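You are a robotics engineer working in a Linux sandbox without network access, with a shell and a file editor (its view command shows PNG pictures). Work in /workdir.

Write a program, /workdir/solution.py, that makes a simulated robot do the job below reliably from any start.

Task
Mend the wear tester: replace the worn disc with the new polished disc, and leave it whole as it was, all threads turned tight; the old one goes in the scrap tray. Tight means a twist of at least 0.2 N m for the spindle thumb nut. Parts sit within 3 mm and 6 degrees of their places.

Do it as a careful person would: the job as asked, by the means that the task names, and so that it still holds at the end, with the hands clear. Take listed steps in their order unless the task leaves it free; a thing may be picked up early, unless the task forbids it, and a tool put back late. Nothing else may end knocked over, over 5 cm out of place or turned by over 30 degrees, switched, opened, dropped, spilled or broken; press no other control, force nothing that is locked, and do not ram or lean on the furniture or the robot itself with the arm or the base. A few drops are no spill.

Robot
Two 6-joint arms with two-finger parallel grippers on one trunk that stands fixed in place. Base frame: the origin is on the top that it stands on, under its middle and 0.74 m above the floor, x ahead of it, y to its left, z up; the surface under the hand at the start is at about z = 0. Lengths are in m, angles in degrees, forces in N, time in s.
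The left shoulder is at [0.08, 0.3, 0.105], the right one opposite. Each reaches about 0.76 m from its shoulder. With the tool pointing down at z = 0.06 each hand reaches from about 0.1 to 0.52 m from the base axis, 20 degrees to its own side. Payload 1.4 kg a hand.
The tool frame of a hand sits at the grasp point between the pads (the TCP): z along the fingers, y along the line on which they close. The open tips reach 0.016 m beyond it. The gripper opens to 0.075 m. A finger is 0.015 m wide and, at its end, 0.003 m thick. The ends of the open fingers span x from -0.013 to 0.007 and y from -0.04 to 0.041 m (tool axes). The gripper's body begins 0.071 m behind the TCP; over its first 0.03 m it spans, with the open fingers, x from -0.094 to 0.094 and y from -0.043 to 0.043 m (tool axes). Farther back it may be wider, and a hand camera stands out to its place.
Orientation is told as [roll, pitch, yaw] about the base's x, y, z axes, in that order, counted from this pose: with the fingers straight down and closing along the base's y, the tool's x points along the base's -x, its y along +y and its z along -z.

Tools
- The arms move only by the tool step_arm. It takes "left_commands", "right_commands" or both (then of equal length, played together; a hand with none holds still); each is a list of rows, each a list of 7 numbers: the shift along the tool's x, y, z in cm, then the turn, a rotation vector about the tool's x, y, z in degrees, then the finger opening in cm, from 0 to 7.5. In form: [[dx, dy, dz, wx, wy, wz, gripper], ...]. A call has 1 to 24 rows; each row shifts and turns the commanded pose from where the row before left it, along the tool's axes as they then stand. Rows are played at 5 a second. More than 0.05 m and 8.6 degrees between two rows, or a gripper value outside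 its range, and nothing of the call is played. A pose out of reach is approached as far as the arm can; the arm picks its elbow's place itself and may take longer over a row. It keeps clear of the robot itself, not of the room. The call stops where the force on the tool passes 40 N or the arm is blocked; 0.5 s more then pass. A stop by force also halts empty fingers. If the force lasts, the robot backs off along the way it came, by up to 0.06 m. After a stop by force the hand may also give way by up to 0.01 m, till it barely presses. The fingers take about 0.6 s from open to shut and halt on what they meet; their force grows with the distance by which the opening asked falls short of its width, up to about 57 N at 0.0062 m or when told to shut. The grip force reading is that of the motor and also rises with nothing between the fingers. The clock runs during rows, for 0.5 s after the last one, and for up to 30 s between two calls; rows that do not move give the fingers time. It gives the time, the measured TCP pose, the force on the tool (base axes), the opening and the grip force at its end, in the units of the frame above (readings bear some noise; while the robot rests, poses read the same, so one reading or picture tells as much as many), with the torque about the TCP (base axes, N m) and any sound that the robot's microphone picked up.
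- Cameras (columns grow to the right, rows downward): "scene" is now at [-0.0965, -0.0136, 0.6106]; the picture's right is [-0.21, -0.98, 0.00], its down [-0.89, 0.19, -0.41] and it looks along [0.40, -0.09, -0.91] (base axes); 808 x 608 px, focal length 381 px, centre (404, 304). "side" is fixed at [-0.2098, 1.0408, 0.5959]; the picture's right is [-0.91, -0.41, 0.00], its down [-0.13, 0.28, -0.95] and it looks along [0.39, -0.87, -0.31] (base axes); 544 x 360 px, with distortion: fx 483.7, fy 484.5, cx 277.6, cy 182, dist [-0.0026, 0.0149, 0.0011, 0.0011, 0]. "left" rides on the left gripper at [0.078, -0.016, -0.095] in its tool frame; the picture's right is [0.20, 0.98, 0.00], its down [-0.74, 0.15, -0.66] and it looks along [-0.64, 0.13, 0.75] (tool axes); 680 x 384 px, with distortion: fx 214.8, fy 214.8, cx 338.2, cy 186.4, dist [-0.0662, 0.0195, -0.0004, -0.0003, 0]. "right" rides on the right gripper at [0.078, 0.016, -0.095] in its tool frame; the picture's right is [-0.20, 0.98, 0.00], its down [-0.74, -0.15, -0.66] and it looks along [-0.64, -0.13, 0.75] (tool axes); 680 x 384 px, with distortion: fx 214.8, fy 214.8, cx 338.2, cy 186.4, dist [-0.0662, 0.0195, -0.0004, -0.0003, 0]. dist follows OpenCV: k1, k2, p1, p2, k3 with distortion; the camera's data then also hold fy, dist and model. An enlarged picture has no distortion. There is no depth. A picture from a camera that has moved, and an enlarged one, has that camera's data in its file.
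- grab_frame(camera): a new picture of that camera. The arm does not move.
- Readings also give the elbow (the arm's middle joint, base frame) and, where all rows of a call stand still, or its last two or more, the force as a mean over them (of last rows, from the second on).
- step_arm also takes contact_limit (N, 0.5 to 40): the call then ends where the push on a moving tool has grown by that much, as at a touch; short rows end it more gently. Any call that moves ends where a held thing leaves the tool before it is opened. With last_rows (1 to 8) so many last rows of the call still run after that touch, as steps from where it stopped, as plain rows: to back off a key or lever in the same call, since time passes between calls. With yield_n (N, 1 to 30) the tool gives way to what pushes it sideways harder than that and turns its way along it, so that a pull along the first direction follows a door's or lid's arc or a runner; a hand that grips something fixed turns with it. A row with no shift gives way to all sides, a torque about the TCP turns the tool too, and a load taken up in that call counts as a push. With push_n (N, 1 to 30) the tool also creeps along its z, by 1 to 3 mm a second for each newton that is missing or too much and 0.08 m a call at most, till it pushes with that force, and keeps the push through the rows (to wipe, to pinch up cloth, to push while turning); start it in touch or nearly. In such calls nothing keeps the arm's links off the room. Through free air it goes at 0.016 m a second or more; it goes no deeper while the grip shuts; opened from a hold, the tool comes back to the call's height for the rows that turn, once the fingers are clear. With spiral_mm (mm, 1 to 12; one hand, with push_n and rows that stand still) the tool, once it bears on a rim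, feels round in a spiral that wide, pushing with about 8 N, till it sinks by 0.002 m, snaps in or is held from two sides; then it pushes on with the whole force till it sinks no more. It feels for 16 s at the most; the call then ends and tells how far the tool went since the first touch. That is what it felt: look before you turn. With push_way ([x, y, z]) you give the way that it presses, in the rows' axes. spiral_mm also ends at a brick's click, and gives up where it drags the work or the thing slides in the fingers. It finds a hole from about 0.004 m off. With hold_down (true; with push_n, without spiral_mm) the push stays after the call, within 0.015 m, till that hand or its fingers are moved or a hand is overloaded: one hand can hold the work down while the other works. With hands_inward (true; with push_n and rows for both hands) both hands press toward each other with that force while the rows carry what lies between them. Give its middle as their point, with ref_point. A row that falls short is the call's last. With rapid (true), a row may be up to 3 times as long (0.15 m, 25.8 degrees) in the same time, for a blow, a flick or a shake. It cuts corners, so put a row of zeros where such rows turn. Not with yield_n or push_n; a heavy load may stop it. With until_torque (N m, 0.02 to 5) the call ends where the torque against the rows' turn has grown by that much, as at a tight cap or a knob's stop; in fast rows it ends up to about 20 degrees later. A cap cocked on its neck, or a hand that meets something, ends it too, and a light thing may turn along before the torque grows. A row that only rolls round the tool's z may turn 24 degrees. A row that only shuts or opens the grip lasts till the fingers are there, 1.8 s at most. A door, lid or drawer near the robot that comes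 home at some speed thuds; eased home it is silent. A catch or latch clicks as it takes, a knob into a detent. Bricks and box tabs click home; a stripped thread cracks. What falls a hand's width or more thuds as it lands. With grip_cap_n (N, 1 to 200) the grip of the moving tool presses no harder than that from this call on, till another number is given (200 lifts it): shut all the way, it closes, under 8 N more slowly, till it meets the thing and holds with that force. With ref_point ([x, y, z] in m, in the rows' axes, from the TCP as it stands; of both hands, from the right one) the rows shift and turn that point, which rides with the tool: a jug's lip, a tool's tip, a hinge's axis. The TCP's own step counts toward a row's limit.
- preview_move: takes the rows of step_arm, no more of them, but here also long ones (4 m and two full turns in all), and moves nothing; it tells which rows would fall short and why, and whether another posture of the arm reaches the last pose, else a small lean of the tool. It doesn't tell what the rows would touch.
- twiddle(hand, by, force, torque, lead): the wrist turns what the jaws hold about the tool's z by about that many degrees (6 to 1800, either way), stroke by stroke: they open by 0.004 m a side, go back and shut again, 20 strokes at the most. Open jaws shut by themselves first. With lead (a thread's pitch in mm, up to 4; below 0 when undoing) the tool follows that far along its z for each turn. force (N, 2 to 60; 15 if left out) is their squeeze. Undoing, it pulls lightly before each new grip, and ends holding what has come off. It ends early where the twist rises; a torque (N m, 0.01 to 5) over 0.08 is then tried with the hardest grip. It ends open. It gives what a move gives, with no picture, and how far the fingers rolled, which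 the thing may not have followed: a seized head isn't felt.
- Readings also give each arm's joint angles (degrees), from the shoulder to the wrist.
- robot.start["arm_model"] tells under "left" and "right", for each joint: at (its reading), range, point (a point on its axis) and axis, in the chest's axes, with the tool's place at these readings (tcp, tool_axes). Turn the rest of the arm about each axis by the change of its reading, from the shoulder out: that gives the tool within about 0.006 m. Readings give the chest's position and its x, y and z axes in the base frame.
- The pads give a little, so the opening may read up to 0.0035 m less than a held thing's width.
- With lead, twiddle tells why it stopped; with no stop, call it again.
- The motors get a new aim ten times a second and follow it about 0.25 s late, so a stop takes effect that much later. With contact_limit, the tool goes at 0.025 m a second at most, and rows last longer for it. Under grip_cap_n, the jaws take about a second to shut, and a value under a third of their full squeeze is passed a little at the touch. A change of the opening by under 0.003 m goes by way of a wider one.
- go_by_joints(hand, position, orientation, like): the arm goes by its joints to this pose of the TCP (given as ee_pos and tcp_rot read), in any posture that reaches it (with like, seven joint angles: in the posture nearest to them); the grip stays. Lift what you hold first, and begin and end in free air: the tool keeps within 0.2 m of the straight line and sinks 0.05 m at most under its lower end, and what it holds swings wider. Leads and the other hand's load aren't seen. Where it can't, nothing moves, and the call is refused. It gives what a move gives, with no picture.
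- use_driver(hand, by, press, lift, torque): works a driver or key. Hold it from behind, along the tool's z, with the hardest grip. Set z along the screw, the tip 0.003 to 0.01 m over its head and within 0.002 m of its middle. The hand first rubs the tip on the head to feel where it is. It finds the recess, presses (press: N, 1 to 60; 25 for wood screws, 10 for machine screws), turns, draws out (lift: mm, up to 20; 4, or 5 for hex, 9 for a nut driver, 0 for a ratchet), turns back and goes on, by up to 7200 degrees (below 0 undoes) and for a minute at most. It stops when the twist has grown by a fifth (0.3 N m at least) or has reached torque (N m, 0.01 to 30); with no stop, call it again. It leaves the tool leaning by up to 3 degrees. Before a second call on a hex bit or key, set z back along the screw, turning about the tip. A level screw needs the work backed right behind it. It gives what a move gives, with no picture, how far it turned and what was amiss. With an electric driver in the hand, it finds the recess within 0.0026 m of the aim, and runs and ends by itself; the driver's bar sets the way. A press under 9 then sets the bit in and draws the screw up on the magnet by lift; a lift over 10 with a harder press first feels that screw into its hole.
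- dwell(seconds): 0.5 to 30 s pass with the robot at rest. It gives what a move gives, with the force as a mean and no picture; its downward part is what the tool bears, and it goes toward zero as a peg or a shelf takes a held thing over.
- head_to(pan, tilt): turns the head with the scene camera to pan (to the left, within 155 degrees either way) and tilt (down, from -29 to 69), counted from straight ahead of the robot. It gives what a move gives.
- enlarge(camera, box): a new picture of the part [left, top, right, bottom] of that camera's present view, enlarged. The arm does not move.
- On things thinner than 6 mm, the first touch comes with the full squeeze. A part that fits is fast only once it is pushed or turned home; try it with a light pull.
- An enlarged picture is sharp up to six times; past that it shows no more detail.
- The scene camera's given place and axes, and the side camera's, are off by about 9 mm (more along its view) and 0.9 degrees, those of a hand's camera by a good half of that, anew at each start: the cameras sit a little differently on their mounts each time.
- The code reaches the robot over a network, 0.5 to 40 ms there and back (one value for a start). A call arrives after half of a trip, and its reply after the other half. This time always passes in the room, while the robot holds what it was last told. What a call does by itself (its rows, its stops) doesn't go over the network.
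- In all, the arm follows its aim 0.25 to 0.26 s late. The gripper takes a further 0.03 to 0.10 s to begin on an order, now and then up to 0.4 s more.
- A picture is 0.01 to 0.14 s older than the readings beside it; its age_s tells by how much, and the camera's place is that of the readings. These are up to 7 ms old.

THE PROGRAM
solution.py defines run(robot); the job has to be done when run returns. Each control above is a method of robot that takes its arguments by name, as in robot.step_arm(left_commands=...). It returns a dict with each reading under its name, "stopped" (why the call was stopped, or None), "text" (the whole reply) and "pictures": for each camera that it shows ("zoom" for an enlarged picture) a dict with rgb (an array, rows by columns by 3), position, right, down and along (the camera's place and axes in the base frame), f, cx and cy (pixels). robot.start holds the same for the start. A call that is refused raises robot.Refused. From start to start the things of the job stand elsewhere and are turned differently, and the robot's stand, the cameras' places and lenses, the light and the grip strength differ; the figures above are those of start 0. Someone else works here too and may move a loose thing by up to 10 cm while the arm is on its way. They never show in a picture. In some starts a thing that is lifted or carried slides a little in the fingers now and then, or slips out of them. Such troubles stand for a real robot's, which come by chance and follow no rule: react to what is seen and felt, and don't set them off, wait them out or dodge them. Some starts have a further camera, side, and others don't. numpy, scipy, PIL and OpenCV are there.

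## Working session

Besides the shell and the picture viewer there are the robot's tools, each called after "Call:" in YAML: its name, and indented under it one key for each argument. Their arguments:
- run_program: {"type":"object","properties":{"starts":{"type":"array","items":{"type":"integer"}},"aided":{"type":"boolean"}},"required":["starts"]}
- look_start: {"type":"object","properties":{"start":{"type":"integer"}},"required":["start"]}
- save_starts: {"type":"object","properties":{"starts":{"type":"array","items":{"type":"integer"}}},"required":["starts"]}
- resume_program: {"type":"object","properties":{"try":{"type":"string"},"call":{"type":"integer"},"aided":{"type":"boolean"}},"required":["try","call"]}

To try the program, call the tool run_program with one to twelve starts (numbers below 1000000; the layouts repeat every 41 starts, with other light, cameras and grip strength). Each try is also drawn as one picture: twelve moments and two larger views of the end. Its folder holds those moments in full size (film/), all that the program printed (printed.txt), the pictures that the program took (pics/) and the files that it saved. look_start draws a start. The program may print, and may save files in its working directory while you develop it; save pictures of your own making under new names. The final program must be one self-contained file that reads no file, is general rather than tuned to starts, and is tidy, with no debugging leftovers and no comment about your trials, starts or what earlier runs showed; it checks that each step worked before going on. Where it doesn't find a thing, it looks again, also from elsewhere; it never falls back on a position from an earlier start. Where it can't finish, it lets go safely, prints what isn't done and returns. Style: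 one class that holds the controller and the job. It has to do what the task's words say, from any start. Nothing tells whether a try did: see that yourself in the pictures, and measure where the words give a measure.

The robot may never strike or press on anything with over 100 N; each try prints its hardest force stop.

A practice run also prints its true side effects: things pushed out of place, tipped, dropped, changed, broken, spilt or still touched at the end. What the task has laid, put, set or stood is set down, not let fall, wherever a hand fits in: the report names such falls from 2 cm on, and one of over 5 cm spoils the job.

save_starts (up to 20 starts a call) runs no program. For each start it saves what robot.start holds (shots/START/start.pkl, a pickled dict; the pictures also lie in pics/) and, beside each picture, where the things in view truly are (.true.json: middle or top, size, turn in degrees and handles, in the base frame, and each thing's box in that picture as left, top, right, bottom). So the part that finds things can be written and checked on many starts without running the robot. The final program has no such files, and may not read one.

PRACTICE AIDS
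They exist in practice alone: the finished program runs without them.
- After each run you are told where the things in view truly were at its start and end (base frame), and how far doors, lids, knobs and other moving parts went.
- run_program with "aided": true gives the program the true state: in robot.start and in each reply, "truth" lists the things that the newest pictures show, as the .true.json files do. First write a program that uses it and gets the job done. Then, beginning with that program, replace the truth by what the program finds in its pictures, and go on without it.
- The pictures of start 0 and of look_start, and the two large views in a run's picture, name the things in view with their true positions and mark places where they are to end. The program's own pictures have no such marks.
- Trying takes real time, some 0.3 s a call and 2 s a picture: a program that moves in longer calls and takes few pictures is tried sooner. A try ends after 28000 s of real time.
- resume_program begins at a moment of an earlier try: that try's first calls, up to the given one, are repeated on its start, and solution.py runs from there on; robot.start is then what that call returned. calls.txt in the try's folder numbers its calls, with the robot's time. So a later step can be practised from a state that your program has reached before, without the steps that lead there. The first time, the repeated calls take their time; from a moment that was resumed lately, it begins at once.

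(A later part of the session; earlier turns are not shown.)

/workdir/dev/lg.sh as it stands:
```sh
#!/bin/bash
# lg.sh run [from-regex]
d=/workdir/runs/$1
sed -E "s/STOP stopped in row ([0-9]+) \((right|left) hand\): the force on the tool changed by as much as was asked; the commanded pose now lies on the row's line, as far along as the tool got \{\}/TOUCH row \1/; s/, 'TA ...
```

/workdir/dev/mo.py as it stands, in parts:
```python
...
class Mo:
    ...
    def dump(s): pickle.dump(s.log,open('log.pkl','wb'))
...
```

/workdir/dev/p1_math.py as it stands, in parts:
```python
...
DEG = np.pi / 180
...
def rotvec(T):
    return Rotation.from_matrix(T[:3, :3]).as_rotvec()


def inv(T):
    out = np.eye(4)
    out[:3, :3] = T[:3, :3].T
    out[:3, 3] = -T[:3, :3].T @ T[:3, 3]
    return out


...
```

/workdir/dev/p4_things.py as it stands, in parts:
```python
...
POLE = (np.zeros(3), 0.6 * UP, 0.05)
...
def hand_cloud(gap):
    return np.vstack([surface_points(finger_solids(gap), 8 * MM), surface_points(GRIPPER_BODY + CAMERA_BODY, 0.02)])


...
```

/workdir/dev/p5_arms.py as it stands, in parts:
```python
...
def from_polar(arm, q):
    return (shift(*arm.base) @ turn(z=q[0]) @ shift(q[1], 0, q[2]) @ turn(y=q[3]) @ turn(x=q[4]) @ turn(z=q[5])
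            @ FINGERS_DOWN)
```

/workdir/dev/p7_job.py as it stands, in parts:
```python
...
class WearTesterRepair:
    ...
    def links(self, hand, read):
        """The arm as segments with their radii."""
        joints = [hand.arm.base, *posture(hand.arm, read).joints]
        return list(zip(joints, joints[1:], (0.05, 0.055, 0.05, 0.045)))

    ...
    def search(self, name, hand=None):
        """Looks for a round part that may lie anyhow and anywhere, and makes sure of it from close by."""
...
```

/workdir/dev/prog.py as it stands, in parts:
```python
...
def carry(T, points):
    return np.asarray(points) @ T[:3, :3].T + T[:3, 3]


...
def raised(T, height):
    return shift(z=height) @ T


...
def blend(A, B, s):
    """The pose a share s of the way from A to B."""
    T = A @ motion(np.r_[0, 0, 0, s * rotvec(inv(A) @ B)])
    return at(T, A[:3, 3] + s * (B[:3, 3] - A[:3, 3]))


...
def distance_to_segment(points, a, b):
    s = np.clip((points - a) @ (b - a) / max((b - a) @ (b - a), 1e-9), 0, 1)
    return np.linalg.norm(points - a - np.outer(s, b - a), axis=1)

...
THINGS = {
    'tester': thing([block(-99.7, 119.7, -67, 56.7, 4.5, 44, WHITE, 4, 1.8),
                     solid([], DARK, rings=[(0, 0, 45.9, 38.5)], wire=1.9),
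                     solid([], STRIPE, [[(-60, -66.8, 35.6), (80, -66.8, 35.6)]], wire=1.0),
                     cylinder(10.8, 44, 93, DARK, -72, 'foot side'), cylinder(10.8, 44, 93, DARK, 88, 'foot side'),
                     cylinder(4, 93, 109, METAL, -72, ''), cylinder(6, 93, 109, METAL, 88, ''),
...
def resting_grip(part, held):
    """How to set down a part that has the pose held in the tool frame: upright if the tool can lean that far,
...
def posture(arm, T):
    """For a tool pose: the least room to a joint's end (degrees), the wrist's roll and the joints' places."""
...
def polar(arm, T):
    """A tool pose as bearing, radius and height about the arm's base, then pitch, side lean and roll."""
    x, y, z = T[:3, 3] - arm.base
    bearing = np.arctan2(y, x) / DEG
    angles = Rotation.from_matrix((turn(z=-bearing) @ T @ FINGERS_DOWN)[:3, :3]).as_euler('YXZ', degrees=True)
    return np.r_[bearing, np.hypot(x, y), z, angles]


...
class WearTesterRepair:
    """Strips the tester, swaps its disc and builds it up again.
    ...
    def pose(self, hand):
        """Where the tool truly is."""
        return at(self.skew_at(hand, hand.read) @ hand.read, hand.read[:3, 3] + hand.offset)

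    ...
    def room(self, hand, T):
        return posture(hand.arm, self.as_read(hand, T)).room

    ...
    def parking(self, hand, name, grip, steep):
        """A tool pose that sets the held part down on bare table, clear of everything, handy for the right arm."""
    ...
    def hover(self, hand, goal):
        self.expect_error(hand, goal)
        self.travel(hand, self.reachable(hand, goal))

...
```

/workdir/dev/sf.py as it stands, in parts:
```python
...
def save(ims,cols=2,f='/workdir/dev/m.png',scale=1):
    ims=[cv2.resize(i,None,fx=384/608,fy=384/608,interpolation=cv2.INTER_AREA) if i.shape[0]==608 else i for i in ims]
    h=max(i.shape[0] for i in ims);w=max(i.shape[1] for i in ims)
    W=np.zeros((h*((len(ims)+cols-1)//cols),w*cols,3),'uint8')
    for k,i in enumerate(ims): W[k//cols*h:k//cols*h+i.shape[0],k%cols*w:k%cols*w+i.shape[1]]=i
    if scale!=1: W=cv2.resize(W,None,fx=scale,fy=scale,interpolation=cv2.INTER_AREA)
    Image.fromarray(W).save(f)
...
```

View /workdir/dev/m.png

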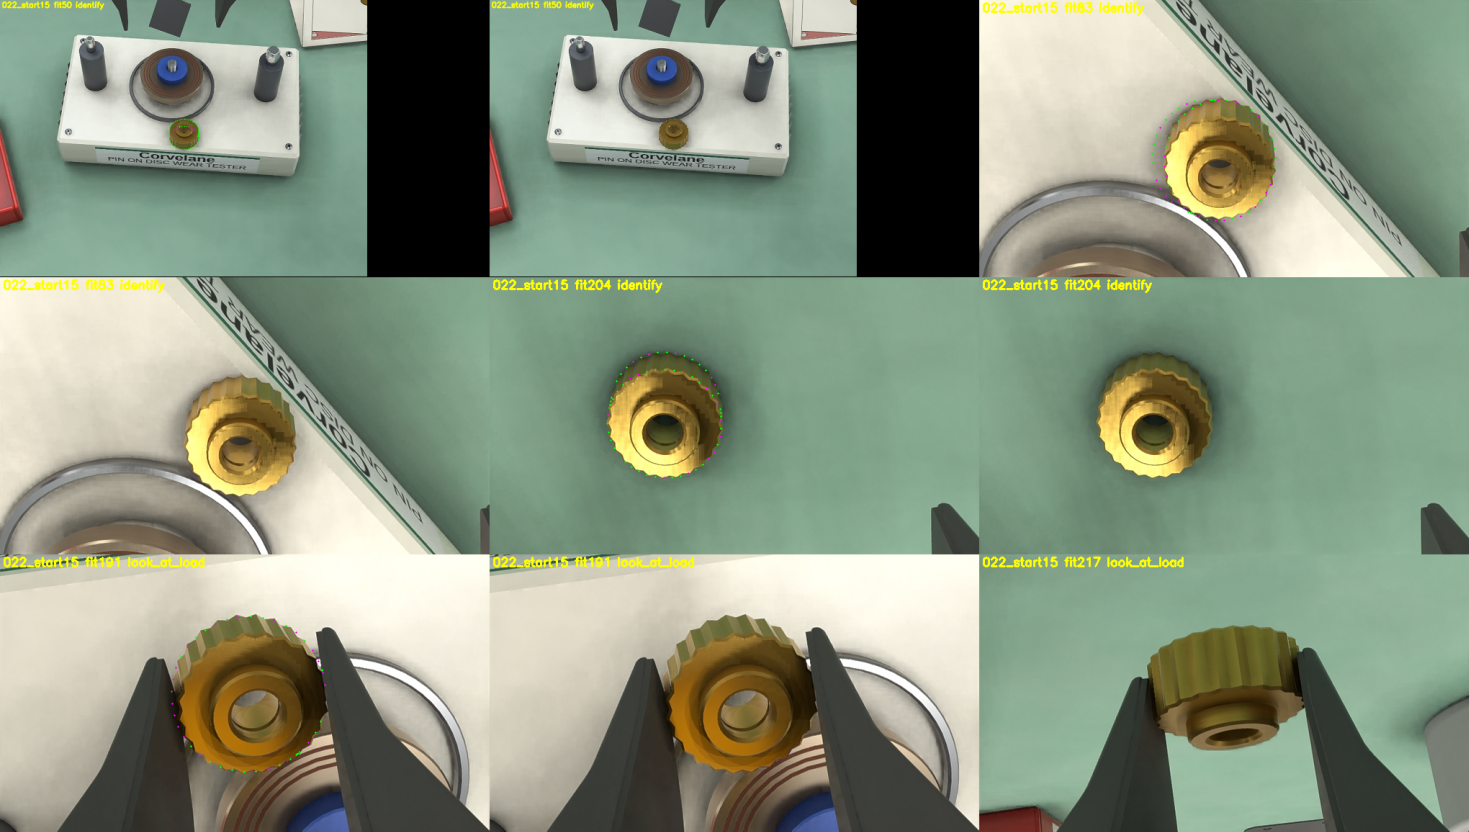

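```bash
cd /workdir/dev; W=520 ./lg.sh 022_start15 '#272 examined' | grep -v 'fit[0-9]* look_at ' | head -24; echo; W=520 ./lg.sh 022_start12 '== worn disc' | grep -v 'fit[0-9]* look_at ' | head -50
```

```text
  #272 examined True nut table mid [ 0.172 -0.11   0.013] tilt 90 yaw -179 | truth [0.15, -0.095, 0.013] tilt 90 yaw 1.0
  plan merit 10.6 right [ 61 228  33   0   0   0]
  rescue merit 9.3 right [ 59 215  18 -33  19  26] w 27 tilt after 14 cpu 0.2
  #273 travel right [ 54 191  56 -32  22  30] cpu 0.5
  #275 descend z 35.8 calls 1 miss[0.1 -0.7 -1.1|-0.6 0.0 -0.1] trim[0.0 1.8 -1.7|0.3 -0.0 0.5] F[2.3, 2.7, 1.7]
  #278 descend z 18.4 calls 2 miss[0.3 0.3 1.0|0.2 -0.1 0.1] trim[0.0 -0.2 -3.3|-0.6 0.0 0.2] F[-0.8, 0.4, 1.0]
  #279 fingers 0 gap 25.4 force 57.0 F[1.7, 1.1, 0.4]
  #281 fit321 look_at_load ['nut'] d[-0.9 0.3 2.3|-0.1 -0.9 -0.1] share 0.59 n 65
  #284 step_arm {} STOP None {'right hand out of reach, approached as far as the arm can': 'row 8 (row 8: joint 4 at its end (1 is at the shoulder); short by 0.002 m and 6.0 degrees)'} F[-1.0, 2.7, -2.9] M[-0.01, -0.11, 0.02] gap 0.0254
!! #284 the right arm was stopped on its way
!! back off #284
== nut -> table #285 t=460.9
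  #287 step_arm {} STOP None {'right hand out of reach, approached as far as the arm can': 'row 7 (row 7: joint 4 at its end (1 is at the shoulder); short by 0.007 m and 8.0 degrees)'} F[0.6, -2.3, -0.2] M[-0.23, -0.11, -0.03] gap 0.0254
!! #287 the right arm was stopped on its way
!! back off #287
== nut -> table #288 t=469.5
  #290 step_arm {} STOP None {'right hand out of reach, approached as far as the arm can': 'row 1 (row 1: joint 4 at its end (1 is at the shoulder); short by 0.015 m and 0.0 degrees)'} F[0.6, 0.0, -1.9] M[-0.23, -0.09, -0.04] gap 0.0254
!! #290 the right arm was stopped on its way
!! back off #290
== nut -> table #291 t=476.6
  #293 step_arm {} STOP None {'right hand out of reach, approached as far as the arm can': 'row 1 (row 1: joint 4 at its end (1 is at the shoulder); short by 0.016 m and 0.0 degrees)'} F[1.5, -1.5, -0.5] M[-0.23, -0.09, 0.02] gap 0.0254
!! #293 the right arm was stopped on its way
!! back off #293
== nut -> table #294 t=483.9

== worn disc -> tray #162 t=272.9
  plan merit 8.5 left [-57 396  74 -10   0   0]
  #163 fingers 75 gap 74.9 force 0.0 F[0.5, 0.0, 0.0]
  #164 fit51 calibrate [] d[2.4 5.5 -4.5|0.1 0.3 0.3] share 0.86 n 152
  #165 travel left [-57 200 210 -20   0   0] cpu 0.0
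  #167 travel left [-57 396 124 -10   0   0] cpu 0.0
  #169 descend z 87.5 calls 1 miss[-0.5 -0.1 -1.5|0.2 -0.3 0.3] trim[1.0 0.3 2.5|-0.5 -0.1 -0.1] F[5.1, -6.7, 1.9]
  #172 descend z 74.0 calls 2 miss[-0.0 -0.6 1.0|-0.2 -0.1 -0.0] trim[-0.4 0.5 -1.1|0.1 -0.5 -0.1] F[1.0, -0.6, 0.6]
  #173 fingers 0 gap 56.5 force 50.1 F[1.8, -2.4, 1.2]
  #175 fit55 look_at_load ['worn disc'] d[0.4 -0.2 -0.9|1.3 1.5 -0.3] share 0.71 n 162
  #176 travel left [-61 158  70  -6 -10 -66] cpu 0.1
  #178 fit57 look_at_load ['worn disc'] d[-0.1 0.0 0.3|0.2 -0.5 -0.0] share 0.67 n 153
  #179 descend z 53.9 calls 1 miss[0.4 -0.7 1.4|0.0 -0.4 0.3] trim[1.3 -0.1 0.4|-0.7 -0.1 -0.2] F[0.3, -1.9, -1.9]
  #182 descend z 44.9 calls 2 miss[0.4 -0.8 1.0|-0.2 -0.1 -0.1] trim[0.8 -0.5 0.5|-0.2 -0.6 0.1] F[0.3, -0.9, -0.6]
  #184 step_arm {} STOP None {'left hand out of reach, approached as far as the arm can': "row 3 (row 3: the arm would meet the robot's body; short by 0.003 m and 0.0 degrees)"} F[0.6, 1.0, 1.7] M[0.09, 0.08, -0.05] gap 0.0565
!! #184 the left arm was stopped on its way
!! back off #184
== worn disc -> tray #185 t=306.0
  #186 travel left [-60 154  70  -6 -10 -67] cpu 0.0
  #188 fit60 look_at_load ['worn disc'] d[-0.1 0.0 0.1|0.2 -0.2 -0.0] share 0.67 n 152
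  #189 descend z 54.0 calls 1 miss[-1.3 0.8 -3.6|-0.1 0.0 -0.2] trim[0.9 -1.2 3.7|-0.3 0.1 0.1] F[-1.7, -0.1, -0.4]
  #193 descend z 45.0 calls 3 miss[0.5 0.4 -0.2|0.1 -0.1 0.1] trim[-0.8 -2.3 1.6|-0.2 0.2 -0.2] F[0.0, -0.9, -0.9]
  #196 step_arm {} STOP None {'left hand out of reach, approached as far as the arm can': "row 1 (row 1: the arm would meet the robot's body; short by 0.004 m and 0.0 degrees)"} F[0.4, -0.6, 4.8] M[0.2, 0.1, 0.02] gap 0.0565
!! #196 the left arm was stopped on its way
!! back off #196
== worn disc -> tray #197 t=318.9
  #198 travel left [-60 155  70  -6 -10 -67] cpu 0.0
  #200 fit63 look_at_load ['worn disc'] d[-0.0 0.0 0.0|0.1 -0.1 -0.0] share 0.68 n 154
  #201 descend z 54.1 calls 1 miss[-0.3 0.6 -2.4|-0.1 0.2 -0.2] trim[1.1 1.3 6.4|-0.1 -0.3 0.2] F[0.9, 0.0, -0.6]
  #205 descend z 45.1 calls 3 miss[-0.3 -0.0 -0.2|-0.0 -0.0 0.1] trim[0.4 0.5 3.5|-0.1 -0.0 -0.3] F[-0.8, 0.7, -2.3]
  #207 step_arm {} STOP None {'left hand out of reach, approached as far as the arm can': "row 5 (row 5: the arm would meet the robot's body; short by 0.004 m and 0.0 degrees)"} F[0.5, -0.1, 2.7] M[0.2, 0.1, 0.0] gap 0.0565
!! #207 the left arm was stopped on its way
!! back off #207
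== worn disc -> tray #208 t=330.6
  #209 travel left [-59 154  70  -6 -10 -67] cpu 0.0
  #211 fit66 look_at_load ['worn disc'] d[0.0 0.0 0.0|0.0 -0.0 -0.0] share 0.68 n 154
  #212 descend z 54.1 calls 1 miss[-0.2 -0.4 -2.3|-0.0 0.3 -0.1] trim[0.1 0.1 5.7|-0.1 0.1 0.2] F[-0.1, -0.8, -0.8]
  #214 descend z 45.1 calls 1 miss[-0.1 0.5 -0.0|0.1 -0.1 0.2] trim[-0.0 -0.3 3.4|-0.1 0.4 0.1] F[0.1, 0.9, -1.1]
  #216 step_arm {} STOP None {'left hand out of reach, approached as far as the arm can': "row 3 (row 3: the arm would meet the robot's body; short by 0.003 m and 0.0 degrees)"} F[0.2, -0.2, 0.7] M[0.12, 0.1, -0.01] gap 0.0565
!! #216 the left arm was stopped on its way
!! back off #216
== worn disc -> tray #217 t=339.4
  #220 travel left [-80 435  54   1  11  85] cpu 1.4
  #221 descend z 26.1 calls 1 miss[-0.8 -0.3 -0.1|-0.4 -0.1 -0.2] trim[-3.2 1.3 -1.6|0.4 0.1 -0.2] F[1.1, 0.0, -1.0]
  #224 touch high 3.7 off[0.7 -0.2 4.3|-0.1 0.0 0.2]
  #225 fingers 78 gap 74.7 force 0.2 F[1.3, -1.2, 0.8]
  plan merit 8.7 left [-79 435  18  -3  10  74]
  #228 travel left [-79 435  48  -3  10  74] cpu 0.0
  #230 descend z 29.5 calls 1 miss[-0.5 -0.6 0.9|-0.3 0.2 -0.0] trim[-1.4 2.7 -1.6|0.5 0.2 -0.2] F[0.3, -3.4, 0.6]
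  #233 descend z 17.8 calls 2 miss[-0.6 0.6 -0.6|0.0 0.1 0.2] trim[-3.4 2.3 -1.8|0.4 0.0 -0.3] F[0.4, -3.7, 1.3]
```

```bash
cd /workdir/dev; ls ../runs/022_start15 ../runs/022_start15/film; sed -n 283,292p ../runs/022_start15/calls.txt | cut -c1-400; python3 - <<'E'
import pickle
d=pickle.load(open('/workdir/shots/0/start.pkl','rb')); import numpy as np
m=d['arm_model']['right']
for k,v in m.items(): print(k,np.round(v,3).tolist())
from PIL import Image
import glob
fs=sorted(glob.glob('/workdir/runs/022_start12/film/*'))
print(fs)
E
```

```text
../runs/022_start15:
calls.txt
film
film.png
fits.pkl
log.txt
pics
printed.txt
solution.py
state_12.pkl
state_152.pkl
state_162.pkl
state_172.pkl
state_285.pkl
state_288.pkl
state_291.pkl
state_294.pkl
state_31.pkl
state_52.pkl

../runs/022_start15/film:
00_0s.png
01_24s.png
02_70s.png
03_127s.png
04_204s.png
05_269s.png
06_342s.png
07_414s.png
08_461s.png
09_491s.png
10_519s.png
11_547s.png
283 458.1 s step_arm
284 460.2 s step_arm
285 460.9 s step_arm
286 460.9 s grab_frame
287 468.8 s step_arm
288 469.5 s step_arm
289 469.5 s grab_frame
290 475.9 s step_arm
291 476.6 s step_arm
292 476.7 s grab_frame
at [0.4, 25.65, 0.0, 73.4, 82.93, 89.77, 0.35]
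range [[-148.0, 173.0], [-88.0, 118.0], [0.0, 0.0], [2.0, 175.0], [-88.0, 88.0], [2.0, 178.0], [-118.0, 118.0]]
point [[0.06, -0.3, -0.041], [0.08, -0.3, 0.0], [0.08, -0.3, 0.0], [0.194, -0.299, 0.238], [0.446, -0.297, 0.259], [0.483, -0.297, 0.183], [0.442, -0.297, 0.15]]
axis [[0.0, 0.0, 1.0], [-0.007, 1.0, 0.0], [0.0, 0.0, 0.0], [-0.007, 1.0, 0.0], [-0.007, 1.0, 0.0], [-0.999, -0.007, 0.035], [-0.035, 0.004, -0.999]]Traceback (most recent call last):
  File "<stdin>", line 4, in <module>
    return _wrapfunc(a, 'round', decimals=decimals, out=out)
    return _wrapit(obj, method, *args, **kwds)
    result = getattr(arr, method)(*args, **kwds)
numpy._core._exceptions._UFuncOutputCastingError: Cannot cast ufunc 'multiply' output from dtype('float64') to dtype('bool') with casting rule 'same_kind'
```

View /workdir/start0/pics/000_side.png

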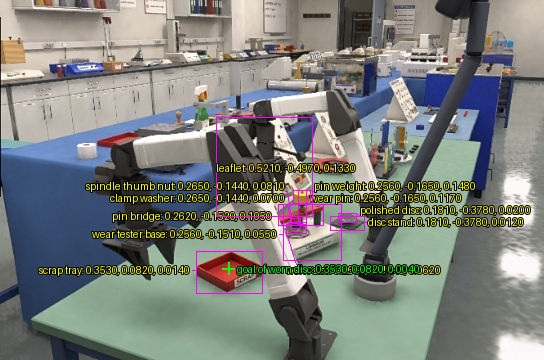

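```bash
cd /workdir/dev; cat > tv.py <<'E'
from prog import *
import pickle,sys
def load(f):
    j=WearTesterRepair.__new__(WearTesterRepair); st,k=pickle.load(open('/workdir/runs/'+f,'rb')); vars(j).update(st); return j
def pv(h,T): return np.round(polar(h.arm,T)*(1,1e3,1e3,1,1,1)).astype(int)
if __name__=='__main__':
  for n in (285,288,291,294):
    j=load(f'022_start15/state_{n}.pkl'); h=j.right
    print(pv(h,h.read),pv(h,j.pose(h)),posture(h.arm,h.read).room,posture(h.arm,h.read).roll)
    grip,tilt=resting_grip(THINGS['nut'],j.places['nut'][1]); g=j.parking(h,'nut',grip,True); print('  goal',pv(h,g),j.room(h,g),j.room(h,raised(g,.04)))
    def mv(hand,goals,*a,**k): print('  ',[(list(map(int,pv(h,T)[1:])),round(j.room(h,T))) for T in goals][:9])
    j.move=mv; j.hover(h,raised(g,.04))
  print(h.arm)
E
python3 tv.py
```

```text
[-28 195 208 -33  38 -76] [-27 211 207 -36  36 -76] 0.4032974483814513 -17.531944129831132
  goal [-36 265  19   1  38 -89] 26.09670041721617 17.420475654098155
   [([218, 207, -42, 37, -78], 4), ([225, 207, -38, 37, -79], 4), ([231, 207, -36, 37, -81], 4), ([238, 207, -34, 37, -83], 4), ([245, 207, -33, 37, -84], 4), ([251, 207, -31, 38, -86], 4), ([258, 207, -29, 38, -87], 4), ([265, 207, -28, 38, -89], 4), ([265, 183, -20, 38, -89], 4)]
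[-28 200 232 -49  37 -74] [-27 212 236 -54  35 -74] 2.49307711757163 -9.167399479528402
  goal [ 56 192  19  22 -32  53] 15.312992282988674 6.971985018185919
   [([196, 236, -54, 35, -74], -4), ([180, 236, -54, 35, -74], -10), ([180, 236, -51, 32, -70], -8), ([180, 236, -49, 30, -65], -6), ([180, 236, -46, 28, -61], -5), ([180, 236, -44, 26, -57], -3), ([180, 236, -42, 24, -53], -2), ([180, 236, -39, 22, -49], -1), ([180, 236, -47, 20, -45], 4)]
[-28 200 232 -49  37 -74] [-27 212 236 -54  35 -74] 2.4490852714333613 -9.167399479528402
  goal [ 56 192  19  22 -32  53] 15.312992282988674 6.971985018185919
   [([196, 236, -54, 35, -74], -4), ([180, 236, -54, 35, -74], -10), ([180, 236, -51, 32, -70], -8), ([180, 236, -49, 30, -65], -6), ([180, 236, -46, 28, -61], -5), ([180, 236, -44, 26, -57], -3), ([180, 236, -42, 24, -53], -2), ([180, 236, -39, 22, -49], -1), ([180, 236, -47, 20, -45], 4)]
[-28 199 233 -49  37 -74] [-27 212 236 -54  34 -74] 2.5216297314557465 -9.213559335013993
  goal [ 56 192  19  22 -32  53] 15.312992282988674 6.971985018185919
   [([196, 236, -54, 34, -74], -4), ([180, 236, -54, 34, -74], -10), ([180, 236, -51, 32, -70], -8), ([180, 236, -49, 30, -65], -6), ([180, 236, -47, 28, -61], -5), ([180, 236, -44, 26, -57], -3), ([180, 236, -42, 24, -53], -2), ([180, 236, -57, 21, -49], 4), ([180, 236, -46, 19, -45], 4)]
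namespace(base=array([ 0.06  , -0.3001,  0.    ]), shoulder=(np.float64(0.020000999975001255), np.float64(0.1051)), upper=np.float64(0.2640359634595257), fore=np.float64(0.2522226992163869), drop=np.float64(0.07398778000000004), wrist=array([-0.04392836,  0.        , -0.16632114]), crook=np.float64(13.76392926377126), limits=array([[-88., 118.],
       [  2., 175.],
       [-88.,  88.]]), roll=118.0)
```

```bash
cd /workdir/dev; cat > x_prev.py <<'E'

def run(robot):
    import re, pickle
    j = WearTesterRepair(robot); out = []
    def row(A, B):
        s = inv(A) @ B; return [float(v) for v in (*s[:3, 3] * 100, *rotvec(s) / DEG, 5.0)]
    h = j.left; k = 0
    for bearing in (-110, -90, -70, -50, -25, 30):
        for z in (0.02, 0.07):
            for roll in (-90, -60, -30, 0, 45, 90):
                for pitch, side in ((0, 0), (-20, 0), (15, 0), (0, -30), (0, 30)):
                    if z > 0.03 and side: continue
                    P = [from_polar(h.arm, [bearing / 2, 0.3, 0.1, -10, 0, roll / 2]), from_polar(h.arm, [bearing / 2 if bearing < -40 else bearing, 0.3, z, pitch, side, roll])]
                    P += [from_polar(h.arm, [bearing, 0.21 if bearing < -40 else 0.3, z, pitch, side, roll]), from_polar(h.arm, [bearing, 0.06, z, pitch, side, roll])]
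                    try: r = robot.preview_move(left_commands=[row(a, b) for a, b in zip([h.read] + P, P)]); t = r['text']
                    except robot.Refused as e: t = 'REF ' + str(e)
                    out.append(((bearing, z, roll, pitch, side), t))
    pickle.dump(out, open('prev.pkl', 'wb')); print(out[0], out[100])
E
cat p1_math.py p2_shapes.py p3_vision.py p4_things.py p5_arms.py p6_table.py p7_job.py x_prev.py > ../solution.py
```

```text
(no output)
```

Call:
run_program:
  starts: [12]
  aided: true

```text
start 12: the program ran to its end; ended at 6 s after 288 calls; force stops 0; side effects: none; picture: runs/023_start12/film.png
truly, at the start (base frame, m): wear tester base middle [0.262, -0.04, 0.055], turned -97.0 degrees; polished disc middle [0.232, -0.324, 0.02], turned -116.0 degrees; clamp washer middle [0.268, -0.03, 0.07], turned -97.0 degrees; pin bridge middle [0.267, -0.038, 0.105], turned -97.0 degrees; wear pin middle [0.265, -0.053, 0.117], turned -97.0 degrees; pin weight middle [0.265, -0.053, 0.148], turned -97.0 degrees; spindle thumb nut middle [0.268, -0.03, 0.081], turned -97.0 degrees; worn disc middle [0.268, -0.03, 0.062], turned -97.0 degrees; scrap tray floor top [0.129, 0.166, 0.004], turned -88.0 degrees; disc stand middle [0.232, -0.324, 0.012], turned -116.0 degrees; leaflet middle [0.456, -0.402, 0.133], turned -89.0 degrees; scrap tray middle [0.129, 0.166, 0.014], turned -88.0 degrees
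truly, at the end (base frame, m): wear tester base middle [0.262, -0.04, 0.055], turned -97.0 degrees; polished disc middle [0.232, -0.324, 0.02], turned -116.0 degrees; clamp washer middle [0.268, -0.03, 0.07], turned -97.0 degrees; pin bridge middle [0.267, -0.038, 0.105], turned -97.0 degrees; wear pin middle [0.265, -0.053, 0.117], turned -97.0 degrees; pin weight middle [0.265, -0.053, 0.148], turned -97.0 degrees; spindle thumb nut middle [0.268, -0.03, 0.081], turned -97.0 degrees; worn disc middle [0.268, -0.03, 0.062], turned -97.0 degrees; scrap tray floor top [0.129, 0.166, 0.004], turned -88.0 degrees; disc stand middle [0.232, -0.324, 0.012], turned -116.0 degrees; leaflet middle [0.456, -0.402, 0.133], turned -89.0 degrees; scrap tray middle [0.129, 0.166, 0.014], turned -88.0 degrees
((-110, 0.02, -90, 0, 0), "left hand would fall short: row 3, 4 (row 3: the arm would meet the robot's body; short by 0.131 m and 29.0 degrees; no clear posture reaches the last pose from here)") ((-70, 0.02, -90, 0, 30), "left hand would fall short: row 3, 4 (row 3: the arm would meet the robot's body; short by 0.025 m and 5.0 degrees; no clear posture reaches the last pose from here)")
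```

```bash
cd /workdir/dev; python3 - <<'E'
import pickle,re
o=pickle.load(open('/workdir/runs/023_start12/prev.pkl','rb'))
from collections import defaultdict
R=defaultdict(str)
for (b,z,roll,p,s),t in o:
    m=re.search(r'\(row (\d): (.*?); short by ([\d.]+) m and ([\d.]+)',t)
    if not m: c='ok'
    else: c=f"{m[1]}{'B' if 'body' in m[2] else 'J'+m[2][6] if 'joint' in m[2] else 'S' if 'itself' in m[2] else m[2]}:{float(m[3])*1e3+60*(m[1]=='4'):.0f}/{float(m[4]):.0f}"
    R[b,z,p,s]+=f' {c:12}'
print('roll -90 -60 -30 0 45 90')
for k,v in R.items(): print(f'{str(k):24}',v)
print(set(re.sub(r'[\d.]+','',t) for _,t in o))
E
```

```text
roll -90 -60 -30 0 45 90
(-110, 0.02, 0, 0)        3B:131/29    3B:111/25    3B:137/31    3B:106/24    3B:75/17     3B:59/13    
(-110, 0.02, -20, 0)      4B:185/0     3B:95/21     3B:54/12     3B:97/22     3B:40/9      4B:191/0    
(-110, 0.02, 15, 0)       3B:131/29    3B:130/29    3B:138/31    3B:118/27    3B:92/21     3B:111/25   
(-110, 0.02, 0, -30)      3B:68/15     3B:73/17     3B:59/13     3B:77/17     3B:64/14     3B:50/11    
(-110, 0.02, 0, 30)       3B:178/39    3B:183/40    3B:171/37    3B:145/32    3B:125/28    3B:180/39   
(-110, 0.07, 0, 0)        3B:108/24    3B:87/20     3B:72/16     3B:89/20     3B:39/9      4B:149/0    
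(-110, 0.07, -20, 0)      4B:147/0     4B:140/0     3B:24/5      4B:186/0     3B:11/2      4B:151/0    
(-110, 0.07, 15, 0)       3B:117/26    3B:97/22     3B:122/27    3B:98/22     3B:60/13     3B:13/3     
(-90, 0.02, 0, 0)         3B:52/11     3B:31/7      3B:55/12     3B:27/6      4B:145/0     4B:170/0    
(-90, 0.02, -20, 0)       4B:194/0     3B:16/3      4B:194/0     3B:20/4      4B:160/0     4B:195/0    
(-90, 0.02, 15, 0)        3B:52/11     3B:47/11     3B:59/13     3B:41/9      3B:12/3      4B:157/0    
(-90, 0.02, 0, -30)       4B:168/0     4B:161/0     4B:137/0     4B:157/0     4B:133/0     4B:169/0    
(-90, 0.02, 0, 30)        3B:96/20     3B:96/20     3B:93/20     3B:64/13     3B:41/8      3B:93/20    
(-90, 0.07, 0, 0)         3B:3/1       3B:9/2       4B:128/0     3B:10/2      4B:143/0     4B:154/0    
(-90, 0.07, -20, 0)       4B:156/0     4B:149/0     4B:178/0     4B:188/0     4B:140/0     4B:154/0    
(-90, 0.07, 15, 0)        3B:38/9      3B:19/4      3B:40/9      3B:20/4      4B:93/0      4B:111/0    
(-70, 0.02, 0, 0)         4B:164/0     4B:160/0     4B:157/0     4B:164/0     4B:101/0     4B:164/0    
(-70, 0.02, -20, 0)       4B:190/0     4B:185/0     4B:193/0     4B:199/0     4B:118/0     4B:187/0    
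(-70, 0.02, 15, 0)        4B:155/0     4B:149/0     4B:137/0     4B:135/0     4B:101/0     4B:152/0    
(-70, 0.02, 0, -30)       4B:159/0     4B:156/0     4B:142/0     4B:156/0     4B:115/0     4B:152/0    
(-70, 0.02, 0, 30)        3B:25/5      3B:15/3      3B:15/3      4B:120/0     4B:135/0     3B:11/2     
(-70, 0.07, 0, 0)         4B:150/0     4B:148/0     4B:138/0     4B:136/0     4B:102/0     4B:151/0    
(-70, 0.07, -20, 0)       4B:152/0     4B:148/0     4B:179/0     4B:186/0     4B:122/0     4B:153/0    
(-70, 0.07, 15, 0)        4B:109/0     4B:103/0     4B:92/0      4B:118/0     4B:95/0      4B:111/0    
(-50, 0.02, 0, 0)         4B:154/0     4B:145/0     4B:156/0     4B:164/0     4B:100/0     4B:132/0    
(-50, 0.02, -20, 0)       4B:178/0     4B:169/0     4B:192/0     4B:200/0     4B:117/0     4B:154/0    
(-50, 0.02, 15, 0)        4B:141/0     4B:134/0     4B:127/0     4B:133/0     4B:81/0      4B:119/0    
(-50, 0.02, 0, -30)       4B:141/0     4B:133/0     4B:123/0     4B:155/0     4B:113/0     4B:119/0    
(-50, 0.02, 0, 30)        4B:159/0     4B:158/0     4B:163/0     4B:117/0     4B:113/0     4B:154/0    
(-50, 0.07, 0, 0)         4B:123/0     4B:129/0     4B:130/0     4B:136/0     4B:101/0     4B:124/0    
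(-50, 0.07, -20, 0)       4B:148/0     4B:141/0     4B:179/0     4B:187/0     4B:123/0     4B:150/0    
(-50, 0.07, 15, 0)        4B:109/0     4B:105/0     4B:89/0      4B:108/0     4B:93/0      4B:112/0    
(-25, 0.02, 0, 0)         4B:130/0     4B:122/0     4B:156/0     4B:165/0     4B:100/0     4B:130/0    
(-25, 0.02, -20, 0)       4B:155/0     4B:136/0     4B:193/0     4B:201/0     4B:117/0     4B:136/0    
(-25, 0.02, 15, 0)        4B:112/0     4B:105/0     4B:127/0     4B:133/0     4B:81/0      4B:114/0    
(-25, 0.02, 0, -30)       4B:132/0     4B:125/0     4B:100/0     4B:157/0     4B:113/0     4B:119/0    
(-25, 0.02, 0, 30)        4B:138/0     4B:143/0     4B:160/0     4B:117/0     4B:113/0     4B:130/0    
(-25, 0.07, 0, 0)         4B:124/0     4B:120/0     4B:130/0     4B:138/0     4B:101/0     4B:124/0    
(-25, 0.07, -20, 0)       4B:148/0     4B:143/0     4B:179/0     4B:187/0     4B:122/0     4B:150/0    
(-25, 0.07, 15, 0)        4B:109/0     4B:107/0     4B:89/0      4B:104/0     4B:93/0      4B:111/0    
(30, 0.02, 0, 0)          4B:129/0     4B:117/0     4B:156/0     4B:164/0     4B:114/0     4B:132/0    
(30, 0.02, -20, 0)        4B:129/0     4B:131/0     4B:192/0     4B:200/0     4B:135/0     4B:157/0    
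(30, 0.02, 15, 0)         4B:112/0     4B:104/0     4B:129/0     4B:133/0     4B:102/0     4B:114/0    
(30, 0.02, 0, -30)        4B:130/0     4B:124/0     4B:99/0      4B:157/0     4B:127/0     4B:141/0    
(30, 0.02, 0, 30)         4B:116/0     4B:143/0     4B:161/0     4B:119/0     4B:114/0     4B:130/0    
(30, 0.07, 0, 0)          4B:125/0     4B:117/0     4B:130/0     4B:137/0     4B:102/0     4B:124/0    
(30, 0.07, -20, 0)        4B:149/0     4B:141/0     4B:178/0     4B:188/0     4B:120/0     4B:151/0    
(30, 0.07, 15, 0)         4B:109/0     4B:105/0     4B:93/0      4B:105/0     4B:93/0      4B:111/0    
{"left hand would fall short: row  (row : the arm would meet the robot's body; short by  m and  degrees; no clear posture reaches the last pose from here; it does with the tool turned by [-, , ] degrees about the base axes)", "left hand would fall short: row  (row : the arm would meet the robot's body; short by  m and  degrees; no clear posture reaches the last pose from here; it does with the tool turned by [, , -] degrees about the base axes)", "left hand would fall short: row ,  (row : the arm would meet the robot's body; short by  m and  degrees; no clear posture reaches the last pose from here; it does with the tool turned by [, -, ] degrees about the base axes)", "left hand would fall short: row ,  (row : the arm would meet the robot's body; short by  m and  degrees; no clear posture reaches the last pose from here)", "left hand would fall short: row  (row : the arm would meet the robot's body; short by  m and  degrees; no clear posture reaches the last pose from here; it does with the tool turned by [, , ] degrees about the base axes)", "left hand would fall short: row  (row : the arm would meet the robot's body; short by  m and  degrees; no clear posture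 reaches the last pose from here)", "left hand would fall short: row ,  (row : the arm would meet the robot's body; short by  m and  degrees; no clear posture reaches the last pose from here; it does with the tool turned by [-, -, -] degrees about the base axes)"}
```

```bash
cd /workdir/dev; cat > tw.py <<'E'
from tv import *
import re
from scipy.optimize import least_squares
o=pickle.load(open('/workdir/runs/023_start12/prev.pkl','rb'))
j=load('022_start12/state_12.pkl'); h=j.left; P=[]
for (b,z,roll,p,s),t in o:
    m=re.search(r'\(row (\d): (.*?); short by ([\d.]+) m and ([\d.]+)',t); d=float(m[3])
    if m[1]=='4': P.append(((b,z,roll,p,s),from_polar(h.arm,[b,.06+d,z,p,s,roll])))
    else:
        A,B=from_polar(h.arm,[b/2,.3,z,p,s,roll]),from_polar(h.arm,[b,.21,z,p,s,roll]); P.append(((b,z,roll,p,s),blend(B,A,d/np.linalg.norm(A[:3,3]-B[:3,3]))))
cl=hand_cloud(0.05)
def gaps(T):
    pts=carry(T,cl); L=j.links(h,T); fore=np.linspace(*L[2][:2],6); wr=np.linspace(*L[3][:2],3)
    g=[distance_to_segment(pts,a,b).min()-r for a,b,r in L[:2]+[POLE]]
    g+=[distance_to_segment(fore,*POLE[:2]).min()-.1]
    return np.array(g)*1e3
for k,T in P:
    if k[0] in(-110,-70,30) and k[3]!=15 and k[2] in(-90,-60,0,90): print(k,gaps(T).round().astype(int),np.round(T[:3,3],2))
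G=np.array([gaps(T) for k,T in P]); print(np.percentile(G.min(1),[0,10,50,90,100]))
pickle.dump(P,open('/tmp/P.pkl','wb'))
E
python3 tw.py
```

```text
(-110, 0.02, -90, 0, 0) [111 106 -15   1] [0.12 0.08 0.02]
(-110, 0.02, -90, -20, 0) [ 39  34  45 114] [-0.    0.13  0.02]
(-110, 0.02, -90, 0, -30) [93 88 -2 26] [0.05 0.09 0.02]
(-110, 0.02, -90, 0, 30) [135 124 -20 -51] [0.16 0.07 0.02]
(-110, 0.02, -60, 0, 0) [ 95  90 -18 -17] [0.1  0.08 0.02]
(-110, 0.02, -60, -20, 0) [ 57  52 -16  52] [0.08 0.08 0.02]
(-110, 0.02, -60, 0, -30) [ 97  92 -14  22] [0.06 0.09 0.02]
(-110, 0.02, -60, 0, 30) [110  80 -10 -33] [0.17 0.07 0.02]
(-110, 0.02, 0, 0, 0) [52 44  1  2] [0.09 0.08 0.02]
(-110, 0.02, 0, -20, 0) [12  7 -7 48] [0.08 0.08 0.02]
(-110, 0.02, 0, 0, -30) [46 36  3 51] [0.06 0.09 0.02]
(-110, 0.02, 0, 0, 30) [ 68  51 -14 -41] [0.13 0.07 0.02]
(-110, 0.02, 90, 0, 0) [91 86  3 24] [0.05 0.09 0.02]
(-110, 0.02, 90, -20, 0) [45 40 37 91] [-0.01  0.12  0.02]
(-110, 0.02, 90, 0, -30) [95 86  8 74] [0.04 0.09 0.02]
(-110, 0.02, 90, 0, 30) [136 131 -18  33] [0.16 0.07 0.02]
(-110, 0.07, -90, 0, 0) [103  98 -21  -7] [0.09 0.08 0.07]
(-110, 0.07, -90, -20, 0) [ 11   6  80 146] [0.01 0.16 0.07]
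(-110, 0.07, -60, 0, 0) [ 93  86 -37 -27] [0.07 0.09 0.07]
(-110, 0.07, -60, -20, 0) [  4  -1  87 134] [0.01 0.17 0.07]
(-110, 0.07, 0, 0, 0) [ 56  43 -20 -14] [0.08 0.09 0.07]
(-110, 0.07, 0, -20, 0) [-1 -7  1 64] [-0.    0.13  0.07]
(-110, 0.07, 90, 0, 0) [33 28 55 53] [0.01 0.16 0.07]
(-110, 0.07, 90, -20, 0) [ 15  10  77 130] [0.01 0.16 0.07]
(-70, 0.02, -90, 0, 0) [47 42 33 51] [0.12 0.15 0.02]
(-70, 0.02, -90, -20, 0) [44 39 33 95] [0.13 0.12 0.02]
(-70, 0.02, -90, 0, -30) [ 42  37  75 126] [0.11 0.15 0.02]
(-70, 0.02, -90, 0, 30) [101  95  -5 -42] [0.16 0.11 0.02]
(-70, 0.02, -60, 0, 0) [34 29 44 45] [0.11 0.15 0.02]
(-70, 0.02, -60, -20, 0) [23 18 45 86] [0.12 0.13 0.02]
(-70, 0.02, -60, 0, -30) [ 42  37  86 124] [0.11 0.15 0.02]
(-70, 0.02, -60, 0, 30) [ 67  45 -15 -48] [0.15 0.1  0.02]
(-70, 0.02, 0, 0, 0) [-2 -7 63 68] [0.12 0.15 0.02]
(-70, 0.02, 0, -20, 0) [ -5 -10  63  90] [0.13 0.11 0.02]
(-70, 0.02, 0, 0, -30) [-10 -15 103 147] [0.11 0.15 0.02]
(-70, 0.02, 0, 0, 30) [-41 -48  34   5] [0.1  0.19 0.02]
(-70, 0.02, 90, 0, 0) [ 47  42  34 125] [0.12 0.15 0.02]
(-70, 0.02, 90, -20, 0) [ 41  36  37 149] [0.12 0.12 0.02]
(-70, 0.02, 90, 0, -30) [ 40  36  80 187] [0.11 0.16 0.02]
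(-70, 0.02, 90, 0, 30) [ 95  90 -26  30] [0.14 0.1  0.02]
(-70, 0.07, -90, 0, 0) [34 29 42 60] [0.11 0.16 0.07]
(-70, 0.07, -90, -20, 0) [ 16  11  60 125] [0.11 0.16 0.07]
(-70, 0.07, -60, 0, 0) [35 30 50 51] [0.11 0.16 0.07]
(-70, 0.07, -60, -20, 0) [ 10   5  64 115] [0.11 0.16 0.07]
(-70, 0.07, 0, 0, 0) [ -8 -25  67  79] [0.11 0.17 0.07]
(-70, 0.07, 0, -20, 0) [-1 -7 63 97] [0.12 0.13 0.07]
(-70, 0.07, 90, 0, 0) [ 35  30  43 131] [0.11 0.16 0.07]
(-70, 0.07, 90, -20, 0) [ 17  12  63 169] [0.11 0.16 0.07]
(30, 0.02, -90, 0, 0) [ 13   9 266 183] [0.17 0.36 0.02]
(30, 0.02, -90, -20, 0) [ -9 -14 238 202] [0.17 0.36 0.02]
(30, 0.02, -90, 0, -30) [ 14   9 289 136] [0.17 0.36 0.02]
(30, 0.02, -90, 0, 30) [  6   4 239 205] [0.16 0.36 0.02]
(30, 0.02, -60, 0, 0) [ -2  -7 292 178] [0.16 0.36 0.02]
(30, 0.02, -60, -20, 0) [-19 -24 274 189] [0.17 0.37 0.02]
(30, 0.02, -60, 0, -30) [ 11   7 318 153] [0.17 0.36 0.02]
(30, 0.02, -60, 0, 30) [  4 -13 291 210] [0.18 0.37 0.02]
(30, 0.02, 0, 0, 0) [ -2  -7 278 192] [0.2  0.38 0.02]
(30, 0.02, 0, -20, 0) [ -4  -9 278 162] [0.23 0.4  0.02]
(30, 0.02, 0, 0, -30) [ -9 -14 299 223] [0.2  0.38 0.02]
(30, 0.02, 0, 0, 30) [-42 -49 209 203] [0.16 0.36 0.02]
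(30, 0.02, 90, 0, 0) [ 16  12 272 125] [0.17 0.37 0.02]
(30, 0.02, 90, -20, 0) [ 13   8 258  74] [0.2  0.38 0.02]
(30, 0.02, 90, 0, -30) [ 29  26 303 221] [0.18 0.37 0.02]
(30, 0.02, 90, 0, 30) [ 14   9 253 185] [0.17 0.36 0.02]
(30, 0.07, -90, 0, 0) [ 10   5 262 184] [0.17 0.36 0.07]
(30, 0.07, -90, -20, 0) [ 13   8 255 195] [0.19 0.37 0.07]
(30, 0.07, -60, 0, 0) [  6   1 292 176] [0.16 0.36 0.07]
(30, 0.07, -60, -20, 0) [  5   0 283 185] [0.18 0.37 0.07]
(30, 0.07, 0, 0, 0) [ -8 -24 257 166] [0.18 0.37 0.07]
(30, 0.07, 0, -20, 0) [  0  -5 268 150] [0.22 0.39 0.07]
(30, 0.07, 90, 0, 0) [  9   4 265 109] [0.17 0.36 0.07]
(30, 0.07, 90, -20, 0) [ 15  10 253  64] [0.19 0.38 0.07]
[-60.78242387 -36.15214671  -8.75639228  21.4123976   41.5910034 ]
```

```bash
cd /workdir/dev; cat >> tw.py <<'E'
print()
for half,rad,z,rb,rp in((.075,.055,.01,.05,.05),(.08,.06,.01,.06,.06),(.085,.06,.01,.065,.06),(.09,.055,.0,.07,.06)):
    out=[]
    for (k,T),g in zip(P,G):
        pts=carry(T,cl); b=h.arm.base
        out.append(min(g[0]-(rb-.05)*1e3,g[1]-(rb-.05)*1e3,g[2]-(rp-.05)*1e3,g[3],1e3*(distance_to_segment(pts,b+(0,-half,z),b+(0,half,z)).min()-rad)))
    print(half,rad,np.percentile(out,[0,10,50,90,97,100]).round(),P[int(np.argmax(out))][0])
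E
python3 tw.py | tail -4
```

```text
0.075 0.055 [-61. -36.  -9.  11.  15.  20.] (-50, 0.02, -90, 0, 0)
0.08 0.06 [-64. -44. -19.   2.   8.  13.] (-50, 0.02, -90, 0, 0)
0.085 0.06 [-69. -46. -22.  -2.   6.  11.] (-50, 0.02, -90, 0, 0)
0.09 0.055 [-74. -50. -26.  -3.  10.  14.] (-110, 0.02, 90, -20, 0)
```

```bash
cd /workdir/dev; for s in 3 18 19 8; do echo "--- $s"; W=220 ./lg.sh 022_start$s "TEST DROP ..bridge" | awk '/== nut/{exit} 1' | grep -v 'fit[0-9]* spot\|fit[0-9]* fit_at' | head -24; done; W=220 ./lg.sh 022_start1 'fit16' | head -5; rm -f m.png; python3 - <<'E'
from PIL import Image
import glob
ims=[Image.open(sorted(glob.glob(f'/workdir/runs/022_start{s}/film/*'))[-1]) for s in (3,18,19,1)]
print(ims[0].size)
w,h=ims[0].size; W=Image.new('RGB',(2*w,2*h))
for k,i in enumerate(ims): W.paste(i,(k%2*w,k//2*h))
W.save('m.png')
E
```

```text
--- 3
!! TEST DROP ('bridge', 'table') #59
!! #60 the bridge slipped out of the fingers
!! back off #60
  #61 fingers 56 gap 56.3 force 0.0 F[0.7, -0.5, -1.0]
  #65 travel right [-45 200 210 -20   0   0] cpu 0.0
  #70 travel right [ 45 200 210 -20   0   0] cpu 0.0
  #75 travel right [  0 200 210 -20   0   0] cpu 0.0
  #80 travel right [ 80 200 210 -20   0   0] cpu 0.0
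  #84 found bridge lost mid [ 0.293 -0.137  0.168] tilt 2 yaw -86 | truth [0.264, -0.145, 0.014] tilt 90 yaw -87.0
!! #84 the bridge is nowhere to be seen
!! back off #84
  #85 fingers 76 gap 75.2 force 0.0 F[-0.5, -0.8, -0.7]
  #89 travel right [-45 200 210 -20   0   0] cpu 0.0
  #93 travel right [ 45 200 210 -20   0   0] cpu 0.0
  #98 travel right [  0 200 210 -20   0   0] cpu 0.0
  #100 found bridge table mid [ 0.559 -0.424  0.012] tilt 0 yaw -10 | truth [0.264, -0.145, 0.014] tilt 90 yaw -87.0
== bridge -> table #100 t=137.7
--- 18
!! TEST DROP ('bridge', 'table') #39
!! #40 the bridge slipped out of the fingers
!! back off #40
  #41 fingers 56 gap 56.0 force 0.0 F[0.8, -0.2, 0.1]
  plan merit 9.5 right [ 38 305 111  -3   9  70]
  #43 travel right [ 38 305 222 -14   9  70] cpu 0.0
  #44 fit23 look_at ['worn disc'] d[-0.5 -0.1 -0.7|-0.6 0.3 0.1] share 0.80 n 506
  #45 fit24 look_at_part ['bridge'] d[-0.5 0.0 0.1|0.0 -0.1 -0.1] share 0.13 n 31
  #46 fit25 look_at_part ['bridge'] d[0.6 -0.3 -0.1|-0.2 0.1 0.0] share 0.11 n 31
  #48 found bridge table mid [ 0.21  -0.162  0.012] tilt 0 yaw 105 | truth [0.203, -0.145, 0.022] tilt 99 yaw -77.0
== bridge -> table #48 t=63.3
--- 19
!! TEST DROP ('bridge', 'table') #41
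  #42 step_arm {} STOP None {'heard': 'thud'} F[-0.4, 0.2, -2.0] M[-0.06, -0.02, 0.02] gap 0.0003
!! #42 the bridge slipped out of the fingers
!! back off #42
  #43 fingers 56 gap 56.4 force 0.0 F[-1.4, -0.2, -0.8]
  #47 travel right [-45 200 210 -20   0   0] cpu 0.0
  #52 travel right [ 45 200 210 -20   0   0] cpu 0.0
  #57 travel right [  0 200 210 -20   0   0] cpu 0.0
  #61 found bridge table mid [ 0.38  -0.285  0.012] tilt 0 yaw -72 | truth [0.375, -0.285, 0.04] tilt 24 yaw -56.0
== bridge -> table #61 t=82.3
--- 8
!! TEST DROP ('bridge', 'table') #37
!! #38 the bridge slipped out of the fingers
!! back off #38
  #39 fingers 56 gap 56.1 force 0.0 F[0.1, 0.0, 0.8]
  plan merit 10.2 right [ 39 346 111  -9   5  27]
  #41 travel right [ 39 346 222 -19   5  27] cpu 0.0
  #42 fit23 look_at ['worn disc'] d[-0.5 0.7 -1.8|-0.2 -0.2 0.2] share 0.62 n 330
  #43 fit24 look_at_part ['bridge'] d[0.7 0.6 -0.1|-0.0 0.3 0.1] share 0.92 n 207
  #43 found bridge tester mid [ 0.322 -0.101  0.105] tilt 0 yaw -114 | truth [0.331, -0.108, 0.105] tilt 0 yaw -114.0
== bridge -> table #43 t=60.3
  plan merit 10.2 right [ 39 346 111  -9   5  27]
  #44 travel right [ 39 346 209 -16   5  27] cpu 0.0
  #45 fit25 look_at ['worn disc'] d[0.7 0.2 0.2|-0.4 0.2 -0.0] share 0.84 n 433
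  #46 descend z 133.5 calls 1 miss[1.4 -0.2 0.2|0.4 -0.3 -0.0] trim[-0.5 -0.1 -3.5|-0.4 0.4 0.0] F[-3.7, -2.0, -2.0]
  #47 fit26 look_at ['worn disc'] d[0.7 -0.5 1.7|0.0 -0.0 -0.3] share 0.79 n 404
  #50 descend z 111.5 calls 3 miss[-0.6 1.1 1.4|-0.1 -0.2 0.1] trim[0.8 -1.2 -1.6|0.4 -0.3 -0.2] F[0.9, 0.4, 0.2]
  #51 fingers 0 gap 27.6 force 56.7 F[-0.8, -0.3, 0.0]
  #53 fit27 look_at_load ['bridge'] d[-0.1 0.0 -0.5|0.1 -0.3 0.1] share 0.95 n 175
  #56 travel right [-90 283  91  -9   0   0] cpu 0.6
  #57 descend z 63.1 calls 1 miss[1.1 -1.3 -1.1|0.0 0.1 -0.1] trim[0.0 -0.2 0.8|0.0 0.1 -0.1] F[-1.0, -0.2, -1.6]
  #62 touch high 8.8 off[-0.6 0.4 9.6|-0.2 -0.1 0.1]
  #63 fingers 48 gap 47.6 force 0.0 F[-1.4, -0.3, 0.1]
  #65 fit28 look_at ['bridge'] d[1.6 -0.1 -0.7|1.0 0.6 -0.2] share 0.72 n 297
  #20 fit16 look_at_load ['weight'] d[0.5 0.3 -0.3|-0.2 -0.7 0.1] share 0.76 n 146
!! TEST DROP ('weight', 'table') #22
!! #24 the weight slipped out of the fingers
!! back off #24
  #25 fingers 56 gap 55.7 force 0.1 F[-1.3, -0.8, -0.1]
(640, 400)
```

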